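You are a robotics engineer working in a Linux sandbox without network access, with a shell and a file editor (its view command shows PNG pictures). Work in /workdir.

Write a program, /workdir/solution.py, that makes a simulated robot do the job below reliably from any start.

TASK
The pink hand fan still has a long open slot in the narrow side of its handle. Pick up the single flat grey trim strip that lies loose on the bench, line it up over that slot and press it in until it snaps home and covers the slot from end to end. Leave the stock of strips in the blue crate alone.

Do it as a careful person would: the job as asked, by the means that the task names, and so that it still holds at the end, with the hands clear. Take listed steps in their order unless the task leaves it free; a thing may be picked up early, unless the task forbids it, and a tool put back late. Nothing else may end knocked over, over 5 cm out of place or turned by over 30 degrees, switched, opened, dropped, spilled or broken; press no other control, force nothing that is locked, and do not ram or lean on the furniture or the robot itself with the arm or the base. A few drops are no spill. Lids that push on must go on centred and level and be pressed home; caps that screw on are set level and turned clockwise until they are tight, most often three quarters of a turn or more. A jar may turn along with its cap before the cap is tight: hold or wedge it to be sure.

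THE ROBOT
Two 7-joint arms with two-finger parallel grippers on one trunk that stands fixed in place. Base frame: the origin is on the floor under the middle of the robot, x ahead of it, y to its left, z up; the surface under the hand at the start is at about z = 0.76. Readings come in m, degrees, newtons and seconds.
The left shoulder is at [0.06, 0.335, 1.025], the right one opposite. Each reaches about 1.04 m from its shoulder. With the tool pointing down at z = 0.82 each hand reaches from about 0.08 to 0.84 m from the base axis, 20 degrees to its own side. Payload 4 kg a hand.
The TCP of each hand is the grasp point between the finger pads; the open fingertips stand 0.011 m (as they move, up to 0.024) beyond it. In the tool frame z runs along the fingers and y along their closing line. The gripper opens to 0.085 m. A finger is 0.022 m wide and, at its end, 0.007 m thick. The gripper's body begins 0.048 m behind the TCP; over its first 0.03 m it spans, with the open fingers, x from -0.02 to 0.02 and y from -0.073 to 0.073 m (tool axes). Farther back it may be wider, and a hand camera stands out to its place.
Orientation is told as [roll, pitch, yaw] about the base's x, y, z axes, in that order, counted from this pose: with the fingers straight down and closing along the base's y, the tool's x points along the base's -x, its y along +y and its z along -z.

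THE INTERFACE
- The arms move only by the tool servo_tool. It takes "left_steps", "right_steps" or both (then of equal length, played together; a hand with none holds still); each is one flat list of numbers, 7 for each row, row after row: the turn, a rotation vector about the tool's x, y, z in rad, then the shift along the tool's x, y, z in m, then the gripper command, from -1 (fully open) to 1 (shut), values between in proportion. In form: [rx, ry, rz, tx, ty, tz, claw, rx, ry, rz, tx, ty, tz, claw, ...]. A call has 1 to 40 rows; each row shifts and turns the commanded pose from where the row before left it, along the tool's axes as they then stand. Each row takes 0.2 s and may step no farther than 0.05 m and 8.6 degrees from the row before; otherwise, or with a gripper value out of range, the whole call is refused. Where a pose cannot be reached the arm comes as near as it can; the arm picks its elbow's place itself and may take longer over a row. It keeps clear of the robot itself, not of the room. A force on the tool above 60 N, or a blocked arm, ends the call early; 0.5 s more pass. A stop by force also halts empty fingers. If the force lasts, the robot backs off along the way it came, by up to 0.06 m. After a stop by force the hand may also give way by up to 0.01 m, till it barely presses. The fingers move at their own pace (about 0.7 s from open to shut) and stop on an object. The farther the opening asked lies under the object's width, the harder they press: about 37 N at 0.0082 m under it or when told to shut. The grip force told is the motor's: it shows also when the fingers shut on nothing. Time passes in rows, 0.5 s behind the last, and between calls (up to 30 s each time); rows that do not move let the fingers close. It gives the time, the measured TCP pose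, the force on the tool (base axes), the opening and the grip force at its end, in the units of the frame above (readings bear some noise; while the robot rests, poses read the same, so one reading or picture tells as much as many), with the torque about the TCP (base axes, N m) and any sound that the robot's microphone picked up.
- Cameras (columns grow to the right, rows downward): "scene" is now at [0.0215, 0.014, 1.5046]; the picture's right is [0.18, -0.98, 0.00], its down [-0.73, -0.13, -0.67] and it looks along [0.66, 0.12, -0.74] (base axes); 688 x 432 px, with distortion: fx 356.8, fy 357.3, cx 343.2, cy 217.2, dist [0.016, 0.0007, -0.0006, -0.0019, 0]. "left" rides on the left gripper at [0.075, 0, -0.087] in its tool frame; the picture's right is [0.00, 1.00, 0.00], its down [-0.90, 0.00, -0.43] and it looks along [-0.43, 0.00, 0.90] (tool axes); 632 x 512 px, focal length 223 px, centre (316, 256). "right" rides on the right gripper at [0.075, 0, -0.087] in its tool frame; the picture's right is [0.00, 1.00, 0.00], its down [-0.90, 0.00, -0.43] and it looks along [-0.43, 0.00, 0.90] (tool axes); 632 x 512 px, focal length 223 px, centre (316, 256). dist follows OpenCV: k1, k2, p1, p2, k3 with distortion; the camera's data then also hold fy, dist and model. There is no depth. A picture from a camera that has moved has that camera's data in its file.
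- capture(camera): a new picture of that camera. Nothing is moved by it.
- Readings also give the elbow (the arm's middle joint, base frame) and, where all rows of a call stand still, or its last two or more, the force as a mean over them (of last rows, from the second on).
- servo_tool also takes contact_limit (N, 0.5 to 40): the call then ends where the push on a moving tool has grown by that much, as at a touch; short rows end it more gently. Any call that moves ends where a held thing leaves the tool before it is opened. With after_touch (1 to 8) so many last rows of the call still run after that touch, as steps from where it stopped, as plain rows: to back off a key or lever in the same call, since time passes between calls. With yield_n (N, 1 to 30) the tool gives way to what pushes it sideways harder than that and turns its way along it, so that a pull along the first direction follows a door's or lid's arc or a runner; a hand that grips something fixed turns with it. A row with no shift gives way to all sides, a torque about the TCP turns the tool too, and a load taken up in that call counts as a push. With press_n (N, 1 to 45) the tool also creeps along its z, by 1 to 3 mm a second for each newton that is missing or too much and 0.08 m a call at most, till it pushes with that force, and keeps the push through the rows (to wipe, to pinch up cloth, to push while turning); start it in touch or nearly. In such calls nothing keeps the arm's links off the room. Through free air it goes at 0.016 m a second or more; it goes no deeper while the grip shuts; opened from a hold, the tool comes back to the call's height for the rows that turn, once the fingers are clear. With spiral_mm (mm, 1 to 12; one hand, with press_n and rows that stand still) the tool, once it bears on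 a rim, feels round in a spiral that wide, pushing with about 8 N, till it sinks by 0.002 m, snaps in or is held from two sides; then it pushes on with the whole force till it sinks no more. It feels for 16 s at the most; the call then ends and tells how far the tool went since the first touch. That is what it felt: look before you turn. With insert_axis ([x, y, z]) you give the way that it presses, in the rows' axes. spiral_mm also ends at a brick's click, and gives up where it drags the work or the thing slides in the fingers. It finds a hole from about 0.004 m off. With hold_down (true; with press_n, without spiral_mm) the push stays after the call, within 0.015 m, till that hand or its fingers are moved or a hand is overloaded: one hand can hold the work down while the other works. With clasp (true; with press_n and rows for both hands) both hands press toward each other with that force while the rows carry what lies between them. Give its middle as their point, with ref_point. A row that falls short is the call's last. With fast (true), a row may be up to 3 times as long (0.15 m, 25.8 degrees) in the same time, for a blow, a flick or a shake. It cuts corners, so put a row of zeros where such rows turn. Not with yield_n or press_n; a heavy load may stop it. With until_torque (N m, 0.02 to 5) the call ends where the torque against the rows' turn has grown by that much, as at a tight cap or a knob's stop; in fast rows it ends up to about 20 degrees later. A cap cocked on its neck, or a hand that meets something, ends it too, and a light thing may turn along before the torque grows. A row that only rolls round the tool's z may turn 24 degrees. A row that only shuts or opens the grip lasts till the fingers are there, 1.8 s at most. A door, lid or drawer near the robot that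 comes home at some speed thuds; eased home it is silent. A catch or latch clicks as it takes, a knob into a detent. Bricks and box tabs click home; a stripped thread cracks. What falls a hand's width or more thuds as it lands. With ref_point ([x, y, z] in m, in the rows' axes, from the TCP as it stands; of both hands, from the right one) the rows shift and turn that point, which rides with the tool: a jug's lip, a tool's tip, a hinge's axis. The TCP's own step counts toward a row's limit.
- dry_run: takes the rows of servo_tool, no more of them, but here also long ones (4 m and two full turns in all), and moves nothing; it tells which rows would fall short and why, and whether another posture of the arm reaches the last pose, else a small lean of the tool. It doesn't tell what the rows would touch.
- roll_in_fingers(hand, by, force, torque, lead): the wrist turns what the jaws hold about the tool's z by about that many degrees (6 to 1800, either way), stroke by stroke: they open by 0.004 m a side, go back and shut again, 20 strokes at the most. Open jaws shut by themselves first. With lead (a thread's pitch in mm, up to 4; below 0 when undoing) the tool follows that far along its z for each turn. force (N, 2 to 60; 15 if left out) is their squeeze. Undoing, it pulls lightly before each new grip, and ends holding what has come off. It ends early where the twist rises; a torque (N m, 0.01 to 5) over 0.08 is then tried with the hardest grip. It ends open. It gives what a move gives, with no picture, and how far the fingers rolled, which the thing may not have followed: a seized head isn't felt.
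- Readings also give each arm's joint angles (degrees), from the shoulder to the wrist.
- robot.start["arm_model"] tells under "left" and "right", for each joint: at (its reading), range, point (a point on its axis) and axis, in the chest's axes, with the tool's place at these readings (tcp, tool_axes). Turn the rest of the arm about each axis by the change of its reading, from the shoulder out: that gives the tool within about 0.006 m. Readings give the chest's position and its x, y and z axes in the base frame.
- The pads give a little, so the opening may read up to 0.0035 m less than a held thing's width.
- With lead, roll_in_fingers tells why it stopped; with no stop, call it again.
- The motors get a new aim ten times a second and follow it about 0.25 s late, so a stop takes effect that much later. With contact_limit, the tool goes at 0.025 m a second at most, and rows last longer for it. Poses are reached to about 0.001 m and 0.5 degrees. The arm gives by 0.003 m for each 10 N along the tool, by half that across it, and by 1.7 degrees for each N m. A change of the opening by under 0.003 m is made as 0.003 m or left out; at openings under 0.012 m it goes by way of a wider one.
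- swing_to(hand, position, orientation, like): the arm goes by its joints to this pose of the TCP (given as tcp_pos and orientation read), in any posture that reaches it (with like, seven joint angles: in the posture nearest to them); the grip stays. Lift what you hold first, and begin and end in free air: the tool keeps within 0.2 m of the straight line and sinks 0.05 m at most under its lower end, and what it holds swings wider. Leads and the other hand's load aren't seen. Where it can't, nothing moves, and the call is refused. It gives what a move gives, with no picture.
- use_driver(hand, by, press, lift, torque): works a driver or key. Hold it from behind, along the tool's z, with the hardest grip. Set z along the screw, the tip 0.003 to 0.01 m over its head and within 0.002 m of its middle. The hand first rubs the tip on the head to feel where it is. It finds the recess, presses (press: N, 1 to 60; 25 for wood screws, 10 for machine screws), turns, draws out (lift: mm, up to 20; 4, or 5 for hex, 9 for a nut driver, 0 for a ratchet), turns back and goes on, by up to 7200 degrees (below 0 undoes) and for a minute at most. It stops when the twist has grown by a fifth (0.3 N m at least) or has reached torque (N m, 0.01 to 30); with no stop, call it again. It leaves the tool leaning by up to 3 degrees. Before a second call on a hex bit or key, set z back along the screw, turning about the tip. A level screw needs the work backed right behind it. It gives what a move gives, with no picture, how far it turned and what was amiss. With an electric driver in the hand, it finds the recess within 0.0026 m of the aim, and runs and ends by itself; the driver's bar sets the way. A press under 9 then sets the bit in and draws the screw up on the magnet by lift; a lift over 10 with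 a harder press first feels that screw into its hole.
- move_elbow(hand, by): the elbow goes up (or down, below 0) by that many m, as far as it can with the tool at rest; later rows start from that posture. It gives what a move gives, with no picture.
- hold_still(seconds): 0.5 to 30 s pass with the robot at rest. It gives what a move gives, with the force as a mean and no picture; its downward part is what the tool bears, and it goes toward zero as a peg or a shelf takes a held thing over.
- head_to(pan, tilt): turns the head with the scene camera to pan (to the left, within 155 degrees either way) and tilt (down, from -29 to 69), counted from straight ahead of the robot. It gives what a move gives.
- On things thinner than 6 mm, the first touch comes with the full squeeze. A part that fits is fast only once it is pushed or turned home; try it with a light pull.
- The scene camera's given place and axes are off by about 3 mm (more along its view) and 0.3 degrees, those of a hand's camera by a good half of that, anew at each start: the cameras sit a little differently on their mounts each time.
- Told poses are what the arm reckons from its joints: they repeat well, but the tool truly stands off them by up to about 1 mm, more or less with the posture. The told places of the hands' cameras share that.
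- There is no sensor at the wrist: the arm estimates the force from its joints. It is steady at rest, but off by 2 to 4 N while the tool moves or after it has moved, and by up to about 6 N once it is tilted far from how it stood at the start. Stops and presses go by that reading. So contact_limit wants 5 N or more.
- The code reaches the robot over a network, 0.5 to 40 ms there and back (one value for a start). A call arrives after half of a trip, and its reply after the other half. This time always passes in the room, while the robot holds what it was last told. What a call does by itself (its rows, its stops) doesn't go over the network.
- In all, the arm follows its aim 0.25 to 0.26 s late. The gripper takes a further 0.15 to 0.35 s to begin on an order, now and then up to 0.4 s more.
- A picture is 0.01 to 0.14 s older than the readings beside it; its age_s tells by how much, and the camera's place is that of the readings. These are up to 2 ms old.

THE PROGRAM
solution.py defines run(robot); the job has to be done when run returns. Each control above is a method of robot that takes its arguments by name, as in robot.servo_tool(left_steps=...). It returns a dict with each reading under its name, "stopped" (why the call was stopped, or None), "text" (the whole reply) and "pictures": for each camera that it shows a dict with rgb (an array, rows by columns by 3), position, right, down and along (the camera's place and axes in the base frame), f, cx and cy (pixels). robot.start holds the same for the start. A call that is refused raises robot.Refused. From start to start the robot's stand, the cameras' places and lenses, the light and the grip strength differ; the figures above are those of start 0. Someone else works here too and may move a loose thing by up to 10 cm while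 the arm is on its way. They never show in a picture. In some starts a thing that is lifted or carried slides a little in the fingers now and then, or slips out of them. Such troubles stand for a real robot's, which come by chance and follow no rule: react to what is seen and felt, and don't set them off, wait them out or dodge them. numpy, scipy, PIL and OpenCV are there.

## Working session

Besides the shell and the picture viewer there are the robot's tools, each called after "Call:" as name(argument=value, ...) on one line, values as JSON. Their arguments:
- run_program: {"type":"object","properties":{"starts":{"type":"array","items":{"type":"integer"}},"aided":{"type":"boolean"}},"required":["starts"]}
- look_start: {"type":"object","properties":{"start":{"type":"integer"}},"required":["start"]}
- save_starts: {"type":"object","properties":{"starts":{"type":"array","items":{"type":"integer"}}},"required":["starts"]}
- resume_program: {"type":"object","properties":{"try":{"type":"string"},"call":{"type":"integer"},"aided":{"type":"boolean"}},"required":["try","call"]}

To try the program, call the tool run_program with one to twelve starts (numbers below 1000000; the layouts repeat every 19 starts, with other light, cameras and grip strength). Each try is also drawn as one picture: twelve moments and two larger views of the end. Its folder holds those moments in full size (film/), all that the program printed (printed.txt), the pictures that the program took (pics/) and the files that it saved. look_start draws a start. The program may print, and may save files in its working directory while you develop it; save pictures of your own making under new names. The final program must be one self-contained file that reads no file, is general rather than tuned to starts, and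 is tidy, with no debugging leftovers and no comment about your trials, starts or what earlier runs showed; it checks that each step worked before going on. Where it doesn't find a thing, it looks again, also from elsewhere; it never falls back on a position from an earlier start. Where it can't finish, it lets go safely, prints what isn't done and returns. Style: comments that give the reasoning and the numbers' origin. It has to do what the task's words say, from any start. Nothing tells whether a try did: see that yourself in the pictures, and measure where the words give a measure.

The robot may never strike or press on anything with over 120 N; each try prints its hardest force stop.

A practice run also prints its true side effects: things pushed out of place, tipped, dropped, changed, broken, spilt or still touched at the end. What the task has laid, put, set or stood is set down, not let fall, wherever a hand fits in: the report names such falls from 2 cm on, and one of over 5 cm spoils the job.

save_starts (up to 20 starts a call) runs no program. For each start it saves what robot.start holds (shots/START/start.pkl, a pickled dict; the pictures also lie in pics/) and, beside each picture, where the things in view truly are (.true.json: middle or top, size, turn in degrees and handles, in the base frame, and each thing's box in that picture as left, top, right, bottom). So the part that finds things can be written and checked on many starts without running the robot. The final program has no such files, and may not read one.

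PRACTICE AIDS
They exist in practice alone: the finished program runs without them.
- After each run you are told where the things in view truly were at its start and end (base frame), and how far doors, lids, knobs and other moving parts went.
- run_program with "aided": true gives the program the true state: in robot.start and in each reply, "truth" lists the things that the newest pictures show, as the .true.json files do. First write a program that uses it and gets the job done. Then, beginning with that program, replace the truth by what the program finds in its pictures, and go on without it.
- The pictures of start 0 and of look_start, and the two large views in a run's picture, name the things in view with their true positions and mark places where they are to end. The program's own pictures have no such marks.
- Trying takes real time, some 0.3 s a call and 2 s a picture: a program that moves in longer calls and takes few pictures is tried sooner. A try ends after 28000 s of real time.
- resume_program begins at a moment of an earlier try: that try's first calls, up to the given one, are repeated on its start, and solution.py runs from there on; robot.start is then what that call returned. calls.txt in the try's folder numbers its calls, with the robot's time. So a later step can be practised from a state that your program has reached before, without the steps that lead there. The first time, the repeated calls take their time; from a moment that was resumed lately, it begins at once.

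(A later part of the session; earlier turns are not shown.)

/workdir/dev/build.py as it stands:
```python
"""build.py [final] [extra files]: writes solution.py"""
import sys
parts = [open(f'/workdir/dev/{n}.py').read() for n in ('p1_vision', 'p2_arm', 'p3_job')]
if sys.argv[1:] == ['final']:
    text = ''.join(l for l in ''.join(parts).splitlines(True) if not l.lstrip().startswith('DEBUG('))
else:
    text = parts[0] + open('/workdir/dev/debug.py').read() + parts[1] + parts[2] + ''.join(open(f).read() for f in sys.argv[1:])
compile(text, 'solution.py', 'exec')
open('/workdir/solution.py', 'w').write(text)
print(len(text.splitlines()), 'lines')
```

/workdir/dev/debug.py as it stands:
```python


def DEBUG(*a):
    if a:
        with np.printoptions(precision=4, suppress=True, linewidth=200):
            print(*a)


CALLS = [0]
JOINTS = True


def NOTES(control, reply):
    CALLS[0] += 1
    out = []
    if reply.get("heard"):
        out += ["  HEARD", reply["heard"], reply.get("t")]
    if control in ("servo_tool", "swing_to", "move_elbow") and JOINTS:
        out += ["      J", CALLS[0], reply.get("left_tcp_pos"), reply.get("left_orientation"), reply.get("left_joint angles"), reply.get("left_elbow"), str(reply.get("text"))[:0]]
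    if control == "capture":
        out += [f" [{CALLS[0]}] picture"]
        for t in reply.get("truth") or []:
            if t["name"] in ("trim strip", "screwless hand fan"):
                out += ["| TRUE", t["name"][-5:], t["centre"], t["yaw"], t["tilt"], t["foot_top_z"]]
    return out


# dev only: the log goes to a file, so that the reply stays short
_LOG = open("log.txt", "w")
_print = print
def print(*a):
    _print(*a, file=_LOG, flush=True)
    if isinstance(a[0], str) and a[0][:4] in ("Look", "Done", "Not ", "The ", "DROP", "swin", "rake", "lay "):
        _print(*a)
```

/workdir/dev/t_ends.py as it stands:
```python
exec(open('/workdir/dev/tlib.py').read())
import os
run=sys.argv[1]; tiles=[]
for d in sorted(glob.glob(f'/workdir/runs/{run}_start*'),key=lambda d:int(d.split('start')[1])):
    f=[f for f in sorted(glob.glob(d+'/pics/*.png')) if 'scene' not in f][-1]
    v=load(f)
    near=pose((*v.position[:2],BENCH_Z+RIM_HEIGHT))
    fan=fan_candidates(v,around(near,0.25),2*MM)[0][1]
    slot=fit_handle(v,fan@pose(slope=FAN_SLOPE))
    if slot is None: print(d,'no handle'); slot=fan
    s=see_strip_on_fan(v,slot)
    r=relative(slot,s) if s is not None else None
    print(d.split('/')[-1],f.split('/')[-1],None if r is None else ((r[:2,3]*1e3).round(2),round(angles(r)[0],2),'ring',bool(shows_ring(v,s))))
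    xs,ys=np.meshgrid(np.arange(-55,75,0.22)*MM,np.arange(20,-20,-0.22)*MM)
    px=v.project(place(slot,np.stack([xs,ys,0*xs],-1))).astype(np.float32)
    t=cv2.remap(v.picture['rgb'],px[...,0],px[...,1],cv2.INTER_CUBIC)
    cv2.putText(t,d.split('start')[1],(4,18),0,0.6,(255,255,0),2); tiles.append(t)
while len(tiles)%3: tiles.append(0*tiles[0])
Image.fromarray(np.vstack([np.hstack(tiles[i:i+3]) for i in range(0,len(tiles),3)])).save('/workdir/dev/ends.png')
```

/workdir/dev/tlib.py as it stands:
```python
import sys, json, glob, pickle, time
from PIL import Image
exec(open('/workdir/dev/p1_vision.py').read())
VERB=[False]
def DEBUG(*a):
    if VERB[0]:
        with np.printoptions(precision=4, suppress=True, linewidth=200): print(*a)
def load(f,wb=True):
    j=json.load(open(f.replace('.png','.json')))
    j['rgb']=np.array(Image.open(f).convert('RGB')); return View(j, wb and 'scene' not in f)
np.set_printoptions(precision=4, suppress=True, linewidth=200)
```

```bash
cd /workdir && python3 - <<'E'
import re,glob,numpy as np
for f in sorted(glob.glob('runs/0[3-7]*/log.txt')):
    L=[l for l in open(f).read().splitlines() if not l.startswith('      J')]
    for i,l in enumerate(L):
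        if l.startswith('  pinched'):
            # state before
            pre=[x for x in L[:i] if 'TRUE strip' in x and 'd fan' in x]
            post=[x for x in L[i:] if 'TRUE strip' in x and 'd fan' in x]
            if not pre or not post: continue
            def st(x):
                m=re.search(r'd fan \[(.*?)\] (\S+) .*strip \[(.*?)\] (\S+) (\d+)',x); fan=np.array(eval(m[1])); c=np.array(eval(m[3])); a=np.radians(float(m[2]))
                d=(c-fan)*1e3; return (round(d[0]*np.cos(a)+d[1]*np.sin(a)+11),round(-d[0]*np.sin(a)+d[1]*np.cos(a)-2),round(c[2]*1e3),round(float(m[4])-float(m[2])),int(m[5]))
            a=st(pre[-1])
            if a[2]<795 or a[4]>90: continue
            nxt=L[i+1:i+22]; j=[k for k,x in enumerate(nxt) if 'covers' in x or 'Looking' in x or 'grip' in x or 'DROP' in x or 'lay' in x]
            if not j or 'covers' not in nxt[j[0]]: continue
            seg=nxt[:j[0]]
            p=[st(x) for x in seg if 'TRUE strip' in x and 'd fan' in x]
            print(f[5:-8],l.split()[1],a,'->',p,'lands',sum('landed' in x for x in seg))
E
```

```text
031_start1 0.0145 (13, -2, 803, 0, 5) -> [(-1, -2, 802, -1, 3)] lands 3
031_start2 0.0144 (9, -2, 803, 1, 5) -> [(0, -3, 802, 1, 3)] lands 5
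031_start5 0.0136 (-12, -2, 802, 0, 1) -> [(-18, -30, 761, 6, 180)] lands 2
032_start0 0.0144 (7, -2, 803, 0, 5) -> [(0, -6, 804, 8, 3)] lands 3
032_start1 0.014 (9, -2, 803, 0, 5) -> [(-1, -2, 802, 0, 3)] lands 2
032_start10 0.0143 (-11, -2, 802, 0, 1) -> [(-1, -2, 802, -1, 3)] lands 2
032_start12 0.0144 (8, 0, 804, 0, 3) -> [(1, 1, 804, -1, 4)] lands 1
032_start2 0.0144 (-11, -4, 803, 0, 3) -> [(-1, -2, 802, 0, 3)] lands 3
032_start5 0.0144 (-8, -1, 802, 0, 1) -> [(0, -3, 802, 0, 3)] lands 1
041_start26 0.0144 (-9, -1, 802, 0, 1) -> [(-1, -2, 803, 2, 5)] lands 3
041_start29 0.0144 (-14, -1, 803, 0, 3) -> [(0, -3, 802, 0, 3)] lands 1
041_start34 0.0144 (-20, -1, 802, 1, 1) -> [(-1, -2, 802, 1, 3)] lands 1
041_start36 0.0145 (-9, -2, 802, 0, 1) -> [(-24, -42, 784, -93, 33)] lands 2
044_start28 0.0143 (-11, -1, 802, 0, 1) -> [(-1, -3, 802, -1, 3)] lands 2
044_start30 0.0144 (-5, -1, 802, 0, 1) -> [(-1, -2, 802, 0, 3)] lands 1
044_start32 0.0144 (-9, -1, 803, 1, 11) -> [(-1, -12, 804, -16, 3)] lands 2
044_start33 0.0144 (9, -4, 804, 1, 3) -> [(-1, -2, 804, -2, 3)] lands 2
044_start33 0.0144 (-5, -2, 802, 0, 1) -> [(0, -2, 802, -1, 3)] lands 1
044_start35 0.0143 (10, -2, 803, 0, 5) -> [(-1, -2, 802, 0, 3)] lands 1
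044_start36 0.0145 (-17, 0, 803, 0, 3) -> [(1, -2, 802, -1, 3)] lands 3
056_start0 0.0144 (2, -2, 803, -1, 5) -> [(0, -3, 802, 0, 3)] lands 2
056_start10 0.0143 (14, -1, 804, 1, 5) -> [(-1, -2, 802, 0, 3)] lands 2
056_start12 0.0144 (-7, -2, 802, -1, 1) -> [(-1, -2, 802, 0, 3)] lands 1
056_start2 0.0144 (12, -2, 803, 0, 5) -> [(0, -3, 802, 1, 3)] lands 1
056_start31 0.0147 (11, -2, 803, 0, 5) -> [(-1, -2, 802, 0, 3)] lands 3
056_start36 0.0145 (10, 0, 804, -2, 3) -> [(-1, -2, 802, 0, 3)] lands 3
056_start5 0.0144 (-3, -1, 803, -1, 2) -> [(-11, -31, 788, -69, 42)] lands 1
056_start83086 0.0144 (-13, -2, 802, 0, 1) -> [(0, -3, 802, 0, 3)] lands 1
057_start22 0.0144 (-16, 0, 803, 1, 3) -> [(1, 0, 804, 0, 4)] lands 2
057_start33 0.0144 (-17, -2, 802, 1, 1) -> [(-1, -2, 802, 1, 3)] lands 1
057_start35 0.0143 (-8, -2, 802, 0, 1) -> [(-1, -2, 802, 1, 3)] lands 4
061_start12 0.0144 (-9, -3, 802, 0, 1) -> [(1, -1, 804, -1, 4)] lands 4
061_start140090 0.0149 (2, -1, 804, 0, 12) -> [(-1, -3, 803, 2, 170)] lands 1
061_start2 0.0144 (7, -1, 803, 0, 5) -> [(0, -3, 802, 1, 3)] lands 3
061_start36 0.0148 (3, -3, 803, 0, 5) -> [(-1, -2, 802, -1, 3)] lands 1
061_start5 0.0144 (-8, -2, 802, 1, 1) -> [(-1, -2, 804, -1, 3)] lands 3
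061_start50083 0.0144 (-8, -3, 803, -1, 3) -> [(-1, -2, 802, -1, 3)] lands 4
061_start83086 0.0144 (-7, -2, 802, 1, 1) -> [(-1, -2, 802, 0, 3)] lands 5
067_start14 0.0145 (-8, -2, 802, -1, 1) -> [(-7, -1, 812, -1, 2), (-1, -2, 802, 1, 3)] lands 3
067_start3 0.0143 (13, -1, 803, 0, 5) -> [(13, -1, 815, 0, 7), (0, -3, 802, 1, 3)] lands 2
067_start50083 0.0148 (3, -1, 803, 1, 5) -> [(3, -1, 815, 2, 10), (0, -3, 802, 0, 3)] lands 6
067_start6 0.0144 (8, -1, 803, 0, 5) -> [(9, -3, 813, 0, 5), (-16, -30, 789, 74, 42)] lands 5
067_start8 0.0139 (16, -1, 804, 0, 5) -> [(16, 2, 813, -3, 3), (-1, 2, 803, -3, 12)] lands 2
071_start32 0.0144 (10, -2, 804, 1, 3) -> [(10, -2, 814, 2, 3), (8, -30, 789, 54, 44)] lands 3
```

```bash
cd /workdir && cat > solution.py <<'E'
def run(robot):
    print(robot.start["left_grip_width"], robot.start["left_grasp_force"], robot.start["left_tcp_pos"], robot.start["left_orientation"], robot.start["left_wrist_force"])
    r = robot.capture(camera="left")
    print([t for t in r["truth"] if t["name"] == "trim strip"])
E
awk '/\[46\]/{p=1} /\[56\]/{p=0} p' runs/067_start6/log.txt | cut -c1-150
```

```text
 [46] picture | TRUE d fan [0.813, -0.078, 0.783] -18.0 3 [0.76, 0.806] | TRUE strip [0.811, -0.078, 0.813] -18.0 5 [0.808, 0.818]
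    fit 132 tint 0.4 [-0.33 -0.37  0.   -0.41 -0.   -0.   -0.04]
  check_face
    ring 0.107
      J 47 [0.8261, -0.0837, 0.8332] [0.4, 41.2, 162.6] [34.7, 66.0, 9.5, 48.6, 4.1, 25.8, -19.5] [0.379, 0.1149, 1.1951] 
  landed [ 0.17 -0.83  0.02] 0.3
      J 48 [0.8264, -0.0821, 0.8331] [0.3, 41.3, 162.1] [34.3, 65.9, 9.0, 48.9, 4.2, 25.3, -18.7] [0.3811, 0.1178, 1.1961] 
  landed [ 0.02  0.76 -0.07] -0.2
      J 49 [0.8261, -0.0828, 0.8341] [0.3, 41.4, 162.5] [34.7, 65.8, 9.5, 49.0, 4.1, 25.4, -19.4] [0.379, 0.1161, 1.196] 
  landed [-0.01  0.06  0.95] 0.2
      J 50 [0.8254, -0.0826, 0.8328] [0.3, 41.4, 162.5] [34.8, 65.9, 9.6, 49.1, 4.1, 25.2, -19.5] [0.3792, 0.115, 1.1959] 
  landed [-0.74  0.04 -0.35] 0.2
      J 51 [0.8266, -0.0829, 0.8329] [0.3, 41.3, 162.5] [34.7, 66.0, 9.6, 48.7, 4.1, 25.5, -19.4] [0.3801, 0.1151, 1.1951] 
  landed [ 0.45  0.11 -0.27] 0.2
      J 52 [0.8266, -0.0829, 0.8333] [0.3, 41.4, 162.0] [34.4, 65.9, 9.0, 48.9, 4.2, 25.2, -18.7] [0.38, 0.117, 1.1961] 
      J 53 [0.8262, -0.0828, 0.8443] [0.3, 41.4, 162.0] [34.3, 65.0, 8.9, 48.7, 4.2, 26.3, -18.4] [0.3779, 0.1191, 1.202] 
      J 54 [0.7957, -0.0736, 0.8441] [-0.2, 41.3, 162.1] [36.8, 60.6, 11.0, 59.4, 4.7, 20.6, -20.8] [0.357, 0.1141, 1.2299] 
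      J 55 [0.7957, -0.074, 0.8443] [-0.2, 41.3, 162.6] [37.2, 60.7, 11.6, 59.1, 4.6, 21.0, -21.5] [0.3561, 0.1119, 1.229] 
```

Call:
resume_program(try="067_start6", call=51, aided=true)

```text
start 6: the program ran to its end; ended at 78 s after 1 calls; force stops 0; side effects: strip is still touched; picture: runs/072_start6/film.png
truly, at the start (base frame, m): screwless hand fan middle [0.813, -0.079, 0.783], turned -18.0 degrees; trim strip middle [0.72, 0.05, 0.761], turned -90.0 degrees; charging cable middle [0.814, -0.17, 0.763]
truly, at the end (base frame, m): screwless hand fan middle [0.812, -0.078, 0.783], turned -18.0 degrees; trim strip middle [0.802, -0.075, 0.805], turned -18.0 degrees; fan head middle [0.896, -0.106, 0.788], turned to 0.0 degrees (shut 0.0, open 80.0); charging cable middle [0.814, -0.17, 0.763]; charging plug middle [0.91, -0.172, 0.765], turned -91.0 degrees; phone middle [0.993, -0.174, 0.765], turned -91.0 degrees; red work block middle [0.85, -0.3, 0.775], turned -88.0 degrees; small screwdriver middle [0.891, -0.375, 0.764], turned -78.0 degrees; screw feeder middle [1.055, -0.341, 0.836], turned -90.0 degrees; driver bit middle [0.753, -0.511, 0.777], turned to -0.0 degrees (shut 0.0, open 360.0)
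truly, parts that move: fan head turns from 0 (shut) to 80 (open) degrees: 0 at the start, 0 to 0 on the way, 0 at the end; driver bit turns from 0 (shut) to 360 (open) degrees: -0 at the start, -0 to -0 on the way, -0 at the end
0.014 18.6 [0.8264, -0.0828, 0.8327] [0.3, 41.3, 162.5] [1.7, -0.7, -1.1]
[{'name': 'trim strip', 'centre': [0.802, -0.075, 0.805], 'size': [0.085, 0.014, 0.002], 'yaw': -18.0, 'tilt': 4, 'foot_top_z': [0.8, 0.809]}]
```

Call:
resume_program(try="067_start6", call=52, aided=true)

```text
start 6: the program ran to its end; ended at 79 s after 1 calls; force stops 0; side effects: none; picture: runs/073_start6/film.png
truly, at the start (base frame, m): screwless hand fan middle [0.813, -0.079, 0.783], turned -18.0 degrees; trim strip middle [0.72, 0.05, 0.761], turned -90.0 degrees; charging cable middle [0.814, -0.17, 0.763]
truly, at the end (base frame, m): screwless hand fan middle [0.813, -0.078, 0.783], turned -18.0 degrees; trim strip middle [0.779, -0.096, 0.789], turned 56.0 degrees; fan head middle [0.897, -0.106, 0.788], turned to 0.0 degrees (shut 0.0, open 80.0); charging cable middle [0.814, -0.17, 0.763]; charging plug middle [0.91, -0.172, 0.765], turned -91.0 degrees; phone middle [0.993, -0.174, 0.765], turned -91.0 degrees; red work block middle [0.85, -0.3, 0.775], turned -88.0 degrees; small screwdriver middle [0.891, -0.375, 0.764], turned -78.0 degrees; screw feeder middle [1.055, -0.341, 0.836], turned -90.0 degrees; driver bit middle [0.753, -0.511, 0.777], turned to -0.0 degrees (shut 0.0, open 360.0)
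truly, parts that move: fan head turns from 0 (shut) to 80 (open) degrees: 0 at the start, 0 to 0 on the way, 0 at the end; driver bit turns from 0 (shut) to 360 (open) degrees: -0 at the start, -0 to -0 on the way, -0 at the end
0.02 0.0 [0.8264, -0.0828, 0.8331] [0.3, 41.4, 162.0] [0.8, -1.0, -2.1]
[{'name': 'trim strip', 'centre': [0.779, -0.096, 0.789], 'size': [0.085, 0.014, 0.002], 'yaw': 56.0, 'tilt': 42, 'foot_top_z': [0.76, 0.819]}]
```

```bash
cd /workdir && python3 dev/build.py final && cp solution.py dev/final_v6.py && cp dev/p3_job.py dev/p3_v6.bak && cp dev/p1_vision.py dev/p1_v6.bak; awk 'length>100{print FILENAME": "FNR}' solution.py; grep -nE "DEBUG|NOTES|truth|open\(" solution.py; diff dev/final_v5.py solution.py | grep '^>' | head -120
```

```text
1134 lines
> def ring_evidence(view, strip):
>     """Above 0 if the ring shows, and so the outer face is up. Needs a view from within 0.15 m."""
>     return max(contrasts) - 0.02  # even blurred, the ring is 3 % darker; grain makes about 1 %
>             # A strip that leans on the fan or lies on it fits, too, but by about 0.8 at the best.
>             if share > 0.83 and strip is not None and abs(strip[2, 3] - guess[2, 3]) < 12 * MM:
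> # Limits on a pose: along, across, (up,) turned.
> UNMOVED = (10 * MM, 10 * MM, 6)               # twice what two views differ by
> COVERING = (2.5 * MM, 2 * MM, 2)              # the strip still hides the opening
> IN_LINE = (45 * MM, 2 * MM, 2)                # the same but for a shift along the slot
> ROUGHLY_IN_LINE = (45 * MM, 6 * MM, 6)        # that with the error of a slanted view added
> LANDED = (0.6 * MM, 0.4 * MM, 0.6 * MM, 0.3)  # about the best that the arm can do
> 
>         # Face down in the recess, a strip shows the fingers only its bevel and cannot be got out.
>         # So views are added, each with other grain, till there is no doubt about the ring.
>         evidence = 0
>         for shift in (0, 2, -2, 4, -4):
>             self.arm.go(raised(self.strip @ pose((shift * MM, 0, 0)) @ over, 14 * MM), step=0.02)
>             evidence += ring_evidence(self.check_strip(hold), self.strip)
>             if abs(evidence) > 0.015:  # three times the scatter of a grainy camera
>                 break
>         return evidence > 0
>         """A sweep across the strip, away from the fan's middle if there is room to begin there."""
>         middle = self.slot @ pose(((BUTT_X + HEAD_X[1]) / 2, 0, 0))
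>         toward_fan = np.sign(relative(strip, middle)[1, 3])
>     def check_face(self):
>         """Make sure that a strip that lay tilted has not rolled over in the squeeze."""
>         view = self.arm.look()
>         strip, _ = fit(view, self.arm.hand() @ self.grip, STRIP_EDGE, IN_HAND,
>                        (3, 2, 0.5, 3, 0.1, 0.1))
>         if ring_evidence(view, strip) < 0:
>             raise Setback("the held strip does not show its outer face")
> 
>     def look_at_slot(self):
>         """Measure handle and strip from just above; gives the view, or None if one is unclear."""
>         if strip is None:
>             return None
>         self.slot, self.strip = slot, strip
>         return view
> 
>     def covers_slot(self):
>         return agree(self.slot, self.strip, *COVERING)
> 
>     def lies_ready(self):
>         """Whether a strip found on the fan only needs pressing; if so, the hand ends over it.
> 
>         That is judged from straight above: seen aslant, the handle's flank shifts its outline.
>         """
>         if not agree(self.slot, self.strip, *ROUGHLY_IN_LINE):
>             return False
>         way = self.choose([[raised(self.slot @ hold, lift) for lift in (0, CARRY_HEIGHT)]
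>                            for hold in MIDDLE_HOLDS])
>         if way is None:
>             return False
>         hold = relative(self.slot, way[0])
>         self.arm.hover(way[0])
>         self.arm.go(self.over_rim(way[0], 14 * MM), step=0.02)
>         view = self.look_at_slot()
>         if view is None or self.misplaced or not self.covers_slot():
>             return False
>         self.arm.go(self.over_rim(self.slot @ hold, 14 * MM))
>         return ring_evidence(view, self.strip) > 0
>         if self.look_at_slot() is None:
>         if not self.covers_slot():
>         if self.lie == "on the fan" and self.lies_ready():
>             self.press()
>             return
>             covering = self.covers_slot()
>                 if self.misplaced or not covering:
>                     if self.lie == "on the fan":
>                         self.check_face()
>                     if half_sunk:
>                         self.shift_home(hold)
>                     else:
>                         self.seat()
>         if job.look_at_slot() is not None and job.covers_slot():
```

Call:
run_program(starts=[8099,19100,130101,241102,352103,463104,574105,685106,796107,907108,38109,49110])

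```text
start 8099: the program ran to its end; ended at 76 s after 45 calls; force stops 0; side effects: none; picture: runs/074_start8099/film.png
truly, at the start (base frame, m): screwless hand fan middle [0.763, -0.078, 0.783], turned -18.0 degrees; trim strip middle [0.67, 0.05, 0.761], turned -90.0 degrees
truly, at the end (base frame, m): screwless hand fan middle [0.763, -0.079, 0.783], turned -18.0 degrees; driver bit middle [0.703, -0.511, 0.777], turned to -0.0 degrees (shut 0.0, open 360.0)
truly, parts that move: driver bit turns from 0 (shut) to 360 (open) degrees: -0 at the start, -0 to -0 on the way, -0 at the end; fan head turns from 0 (shut) to 80 (open) degrees: 0 at the start, 0 to 0 on the way, 0 at the end; fan button slides from 0 (shut) to 1 (open) mm: -0 at the start, -0 to -0 on the way, -0 at the end
Done: the strip has snapped home and covers the slot.

start 19100: the program ran to its end; ended at 76 s after 45 calls; force stops 0; side effects: none; picture: runs/074_start19100/film.png
truly, at the start (base frame, m): screwless hand fan middle [0.763, -0.079, 0.783], turned -18.0 degrees; trim strip middle [0.67, 0.05, 0.761], turned -90.0 degrees
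truly, at the end (base frame, m): screwless hand fan middle [0.763, -0.079, 0.783], turned -18.0 degrees; driver bit middle [0.703, -0.511, 0.777], turned to -0.0 degrees (shut 0.0, open 360.0)
truly, parts that move: driver bit turns from 0 (shut) to 360 (open) degrees: -0 at the start, -0 to -0 on the way, -0 at the end; fan head turns from 0 (shut) to 80 (open) degrees: 0 at the start, 0 to 0.1 on the way, 0.1 at the end; fan button slides from 0 (shut) to 1 (open) mm: -0 at the start, -0 to -0 on the way, -0 at the end
Done: the strip has snapped home and covers the slot.

start 130101: the program ran to its end; ended at 76 s after 44 calls; force stops 0; side effects: none; picture: runs/074_start130101/film.png
truly, at the start (base frame, m): screwless hand fan middle [0.763, -0.079, 0.783], turned -18.0 degrees; trim strip middle [0.67, 0.05, 0.761], turned -90.0 degrees; charging cable middle [0.764, -0.17, 0.763]; red work block middle [0.8, -0.3, 0.775], turned -88.0 degrees; fan head middle [0.847, -0.106, 0.788], turned to 0.0 degrees (shut 0.0, open 80.0); small screwdriver middle [0.841, -0.375, 0.764], turned -78.0 degrees
truly, at the end (base frame, m): screwless hand fan middle [0.763, -0.079, 0.783], turned -18.0 degrees; driver bit middle [0.703, -0.511, 0.777], turned to -0.0 degrees (shut 0.0, open 360.0)
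truly, parts that move: fan head turns from 0 (shut) to 80 (open) degrees: 0 at the start, 0 to 0 on the way, 0 at the end; driver bit turns from 0 (shut) to 360 (open) degrees: -0 at the start, -0 to -0 on the way, -0 at the end; fan button slides from 0 (shut) to 1 (open) mm: -0 at the start, -0 to -0 on the way, -0 at the end
Done: the strip has snapped home and covers the slot.

start 241102: the program ran to its end; ended at 75 s after 46 calls; force stops 0; side effects: none; picture: runs/074_start241102/film.png
truly, at the start (base frame, m): screwless hand fan middle [0.763, -0.078, 0.783], turned -18.0 degrees; trim strip middle [0.67, 0.05, 0.761], turned -90.0 degrees; charging cable middle [0.764, -0.17, 0.763]; red work block middle [0.8, -0.3, 0.775], turned -87.0 degrees; driver bit middle [0.703, -0.511, 0.777], turned to -0.0 degrees (shut 0.0, open 360.0); small screwdriver middle [0.841, -0.374, 0.764], turned -78.0 degrees; fan head middle [0.847, -0.106, 0.788], turned to 0.0 degrees (shut 0.0, open 80.0); charging plug middle [0.86, -0.171, 0.765], turned -91.0 degrees
truly, at the end (base frame, m): screwless hand fan middle [0.763, -0.079, 0.783], turned -18.0 degrees; driver bit middle [0.703, -0.511, 0.777], turned to -0.0 degrees (shut 0.0, open 360.0)
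truly, parts that move: driver bit turns from 0 (shut) to 360 (open) degrees: -0 at the start, -0 to -0 on the way, -0 at the end; fan head turns from 0 (shut) to 80 (open) degrees: 0 at the start, 0 to 0 on the way, 0 at the end; fan button slides from 0 (shut) to 1 (open) mm: -0 at the start, -0 to -0 on the way, -0 at the end
Done: the strip has snapped home and covers the slot.

start 352103: the program ran to its end; ended at 75 s after 44 calls; force stops 0; side effects: none; picture: runs/074_start352103/film.png
truly, at the start (base frame, m): screwless hand fan middle [0.763, -0.078, 0.783], turned -18.0 degrees; trim strip middle [0.67, 0.05, 0.761], turned -90.0 degrees; charging cable middle [0.764, -0.17, 0.763]
truly, at the end (base frame, m): screwless hand fan middle [0.763, -0.079, 0.783], turned -18.0 degrees; driver bit middle [0.703, -0.511, 0.777], turned to -0.0 degrees (shut 0.0, open 360.0); small screw middle [0.708, -0.357, 0.761], turned 30.0 degrees
truly, parts that move: driver bit turns from 0 (shut) to 360 (open) degrees: -0 at the start, -0 to -0 on the way, -0 at the end; fan head turns from 0 (shut) to 80 (open) degrees: 0 at the start, 0 to 0 on the way, 0 at the end; fan button slides from 0 (shut) to 1 (open) mm: -0 at the start, -0 to -0 on the way, -0 at the end
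Done: the strip has snapped home and covers the slot.

start 463104: the program ran to its end; ended at 79 s after 48 calls; force stops 0; side effects: none; picture: runs/074_start463104/film.png
truly, at the start (base frame, m): screwless hand fan middle [0.763, -0.079, 0.783], turned -18.0 degrees; trim strip middle [0.67, 0.05, 0.761], turned -90.0 degrees; charging cable middle [0.764, -0.17, 0.763]; red work block middle [0.8, -0.3, 0.775], turned -88.0 degrees
truly, at the end (base frame, m): screwless hand fan middle [0.763, -0.079, 0.783], turned -18.0 degrees; driver bit middle [0.703, -0.511, 0.777], turned to -0.0 degrees (shut 0.0, open 360.0)
truly, parts that move: driver bit turns from 0 (shut) to 360 (open) degrees: -0 at the start, -0 to -0 on the way, -0 at the end; fan head turns from 0 (shut) to 80 (open) degrees: 0 at the start, 0 to 0 on the way, 0 at the end; fan button slides from 0 (shut) to 1 (open) mm: -0 at the start, -0 to -0 on the way, -0 at the end
Done: the strip has snapped home and covers the slot.

start 574105: the program ran to its end; ended at 76 s after 46 calls; force stops 0; side effects: none; picture: runs/074_start574105/film.png
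truly, at the start (base frame, m): screwless hand fan middle [0.713, -0.079, 0.783], turned -18.0 degrees; charging cable middle [0.714, -0.17, 0.763]; trim strip middle [0.62, 0.05, 0.761], turned -90.0 degrees; red work block middle [0.75, -0.3, 0.775], turned -88.0 degrees; small screwdriver middle [0.791, -0.375, 0.764], turned -78.0 degrees; driver bit middle [0.653, -0.511, 0.777], turned to -0.0 degrees (shut 0.0, open 360.0); fan head middle [0.797, -0.106, 0.788], turned to 0.0 degrees (shut 0.0, open 80.0); charging plug middle [0.81, -0.171, 0.765], turned -91.0 degrees
truly, at the end (base frame, m): screwless hand fan middle [0.713, -0.079, 0.783], turned -18.0 degrees; driver bit middle [0.653, -0.511, 0.777], turned to -0.0 degrees (shut 0.0, open 360.0)
truly, parts that move: driver bit turns from 0 (shut) to 360 (open) degrees: -0 at the start, -0 to -0 on the way, -0 at the end; fan head turns from 0 (shut) to 80 (open) degrees: 0 at the start, 0 to 0 on the way, 0 at the end; fan button slides from 0 (shut) to 1 (open) mm: -0 at the start, -0 to -0 on the way, -0 at the end
Done: the strip has snapped home and covers the slot.

start 685106: the program ran to its end; ended at 74 s after 44 calls; force stops 0; side effects: none; picture: runs/074_start685106/film.png
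truly, at the start (base frame, m): screwless hand fan middle [0.713, -0.079, 0.783], turned -18.0 degrees; trim strip middle [0.62, 0.05, 0.761], turned -90.0 degrees; charging cable middle [0.714, -0.17, 0.763]; red work block middle [0.75, -0.3, 0.775], turned -88.0 degrees; fan head middle [0.797, -0.106, 0.788], turned to 0.0 degrees (shut 0.0, open 80.0); charging plug middle [0.81, -0.171, 0.765], turned -91.0 degrees; small screwdriver middle [0.791, -0.375, 0.764], turned -78.0 degrees; driver bit middle [0.653, -0.511, 0.777], turned to -0.0 degrees (shut 0.0, open 360.0)
truly, at the end (base frame, m): screwless hand fan middle [0.713, -0.079, 0.783], turned -18.0 degrees; driver bit middle [0.653, -0.511, 0.777], turned to -0.0 degrees (shut 0.0, open 360.0)
truly, parts that move: fan head turns from 0 (shut) to 80 (open) degrees: 0 at the start, 0 to 0 on the way, 0 at the end; driver bit turns from 0 (shut) to 360 (open) degrees: -0 at the start, -0 to -0 on the way, -0 at the end; fan button slides from 0 (shut) to 1 (open) mm: -0 at the start, -0 to -0 on the way, -0 at the end
Done: the strip has snapped home and covers the slot.

start 796107: the program ran to its end; ended at 338 s after 192 calls; force stops 0; side effects: none; picture: runs/074_start796107/film.png
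truly, at the start (base frame, m): screwless hand fan middle [0.713, -0.079, 0.783], turned -18.0 degrees; trim strip middle [0.62, 0.05, 0.761], turned -90.0 degrees; charging cable middle [0.714, -0.17, 0.763]; red work block middle [0.75, -0.3, 0.775], turned -88.0 degrees; driver bit middle [0.653, -0.511, 0.777], turned to -0.0 degrees (shut 0.0, open 360.0); small screwdriver middle [0.791, -0.375, 0.764], turned -78.0 degrees; fan head middle [0.797, -0.106, 0.788], turned to 0.0 degrees (shut 0.0, open 80.0); charging plug middle [0.81, -0.171, 0.765], turned -91.0 degrees
truly, at the end (base frame, m): screwless hand fan middle [0.713, -0.079, 0.783], turned -18.0 degrees; driver bit middle [0.653, -0.511, 0.777], turned to -0.0 degrees (shut 0.0, open 360.0); small screw middle [0.658, -0.357, 0.761], turned 30.0 degrees
truly, parts that move: driver bit turns from 0 (shut) to 360 (open) degrees: -0 at the start, -0 to -0 on the way, -0 at the end; fan head turns from 0 (shut) to 80 (open) degrees: 0 at the start, 0 to 0 on the way, 0 at the end; fan button slides from 0 (shut) to 1 (open) mm: -0 at the start, -0 to -0 on the way, -0 at the end
Looking again: stopped in row 4 (left hand): the held thing left the tool; the commanded pose is now the measured one
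Looking again: stopped in row 17 (left hand): the held thing left the tool; the commanded pose is now the measured one
Looking again: stopped in row 11 (left hand): the held thing left the tool; the commanded pose is now the measured one
Done: the strip has snapped home and covers the slot.

start 907108: the program ran to its end; ended at 78 s after 50 calls; force stops 0; side effects: none; picture: runs/074_start907108/film.png
truly, at the start (base frame, m): screwless hand fan middle [0.713, -0.079, 0.783], turned -18.0 degrees; trim strip middle [0.62, 0.05, 0.761], turned -90.0 degrees; charging cable middle [0.714, -0.17, 0.763]; red work block middle [0.75, -0.3, 0.775], turned -88.0 degrees; driver bit middle [0.653, -0.511, 0.777], turned to -0.0 degrees (shut 0.0, open 360.0); small screwdriver middle [0.791, -0.375, 0.764], turned -78.0 degrees
truly, at the end (base frame, m): screwless hand fan middle [0.713, -0.079, 0.783], turned -18.0 degrees; driver bit middle [0.653, -0.511, 0.777], turned to -0.0 degrees (shut 0.0, open 360.0)
truly, parts that move: driver bit turns from 0 (shut) to 360 (open) degrees: -0 at the start, -0 to -0 on the way, -0 at the end; fan head turns from 0 (shut) to 80 (open) degrees: 0 at the start, 0 to 0 on the way, 0 at the end; fan button slides from 0 (shut) to 1 (open) mm: -0 at the start, -0 to -0 on the way, -0 at the end
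Done: the strip has snapped home and covers the slot.

start 38109: the program ran to its end; ended at 76 s after 45 calls; force stops 0; side effects: none; picture: runs/074_start38109/film.png
truly, at the start (base frame, m): screwless hand fan middle [0.763, -0.079, 0.783], turned -18.0 degrees; trim strip middle [0.67, 0.05, 0.761], turned -90.0 degrees; charging cable middle [0.764, -0.17, 0.763]; red work block middle [0.8, -0.3, 0.775], turned -88.0 degrees; fan head middle [0.847, -0.106, 0.788], turned to 0.0 degrees (shut 0.0, open 80.0); small screwdriver middle [0.841, -0.375, 0.764], turned -78.0 degrees; driver bit middle [0.703, -0.511, 0.777], turned to -0.0 degrees (shut 0.0, open 360.0); charging plug middle [0.86, -0.171, 0.765], turned -91.0 degrees
truly, at the end (base frame, m): screwless hand fan middle [0.763, -0.079, 0.783], turned -18.0 degrees; driver bit middle [0.703, -0.511, 0.777], turned to -0.0 degrees (shut 0.0, open 360.0)
truly, parts that move: fan head turns from 0 (shut) to 80 (open) degrees: 0 at the start, 0 to 0.1 on the way, 0.1 at the end; driver bit turns from 0 (shut) to 360 (open) degrees: -0 at the start, -0 to -0 on the way, -0 at the end; fan button slides from 0 (shut) to 1 (open) mm: -0 at the start, -0 to -0 on the way, -0 at the end
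Done: the strip has snapped home and covers the slot.

start 49110: the program ran to its end; ended at 83 s after 52 calls; force stops 0; side effects: none; picture: runs/074_start49110/film.png
truly, at the start (base frame, m): screwless hand fan middle [0.763, -0.079, 0.783], turned -18.0 degrees; trim strip middle [0.67, 0.05, 0.761], turned -90.0 degrees
truly, at the end (base frame, m): screwless hand fan middle [0.763, -0.079, 0.783], turned -18.0 degrees; driver bit middle [0.703, -0.511, 0.777], turned to -0.0 degrees (shut 0.0, open 360.0)
truly, parts that move: driver bit turns from 0 (shut) to 360 (open) degrees: -0 at the start, -0 to -0 on the way, -0 at the end; fan head turns from 0 (shut) to 80 (open) degrees: 0 at the start, 0 to 0 on the way, 0 at the end; fan button slides from 0 (shut) to 1 (open) mm: -0 at the start, -0 to -0 on the way, -0 at the end
Done: the strip has snapped home and covers the slot.
```

```bash
cd /workdir && ls runs | tail -5 && diff solution.py dev/final_v6.py && echo same && python3 dev/t_ends.py 074
```

```text
074_start574105
074_start685106
074_start796107
074_start8099
074_start907108
sameTraceback (most recent call last):
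  File "/workdir/dev/t_ends.py", line 13, in <module>
    print(d.split('/')[-1],f.split('/')[-1],None if r is None else ((r[:2,3]*1e3).round(2),round(angles(r)[0],2),'ring',bool(shows_ring(v,s))))
                                                                                                                             ^^^^^^^^^^
NameError: name 'shows_ring' is not defined
```

View /workdir/dev/ends.png

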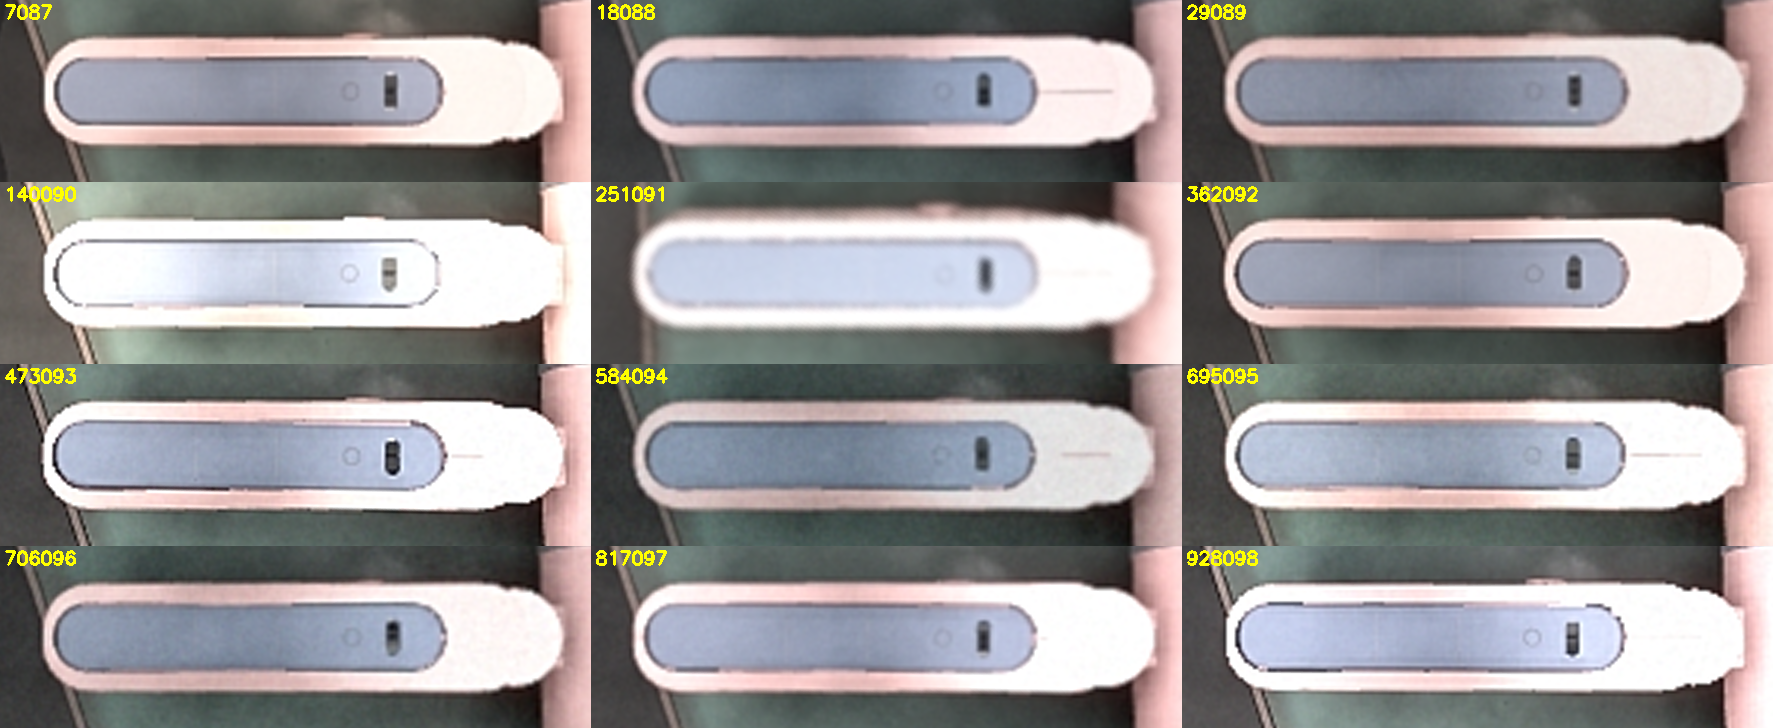

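```bash
cd /workdir && cat dev/t_ends.py; grep -n "ring" solution.py | grep def
```

```text
exec(open('/workdir/dev/tlib.py').read())
import os
run=sys.argv[1]; tiles=[]
for d in sorted(glob.glob(f'/workdir/runs/{run}_start*'),key=lambda d:int(d.split('start')[1])):
    f=[f for f in sorted(glob.glob(d+'/pics/*.png')) if 'scene' not in f][-1]
    v=load(f)
    near=pose((*v.position[:2],BENCH_Z+RIM_HEIGHT))
    fan=fan_candidates(v,around(near,0.25),2*MM)[0][1]
    slot=fit_handle(v,fan@pose(slope=FAN_SLOPE))
    if slot is None: print(d,'no handle'); slot=fan
    s=see_strip_on_fan(v,slot)
    r=relative(slot,s) if s is not None else None
    print(d.split('/')[-1],f.split('/')[-1],None if r is None else ((r[:2,3]*1e3).round(2),round(angles(r)[0],2),'ring',bool(shows_ring(v,s))))
    xs,ys=np.meshgrid(np.arange(-55,75,0.22)*MM,np.arange(20,-20,-0.22)*MM)
    px=v.project(place(slot,np.stack([xs,ys,0*xs],-1))).astype(np.float32)
    t=cv2.remap(v.picture['rgb'],px[...,0],px[...,1],cv2.INTER_CUBIC)
    cv2.putText(t,d.split('start')[1],(4,18),0,0.6,(255,255,0),2); tiles.append(t)
while len(tiles)%3: tiles.append(0*tiles[0])
Image.fromarray(np.vstack([np.hstack(tiles[i:i+3]) for i in range(0,len(tiles),3)])).save('/workdir/dev/ends.png')
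316:def ring_evidence(view, strip):
494:    def bearing(self, point):
```

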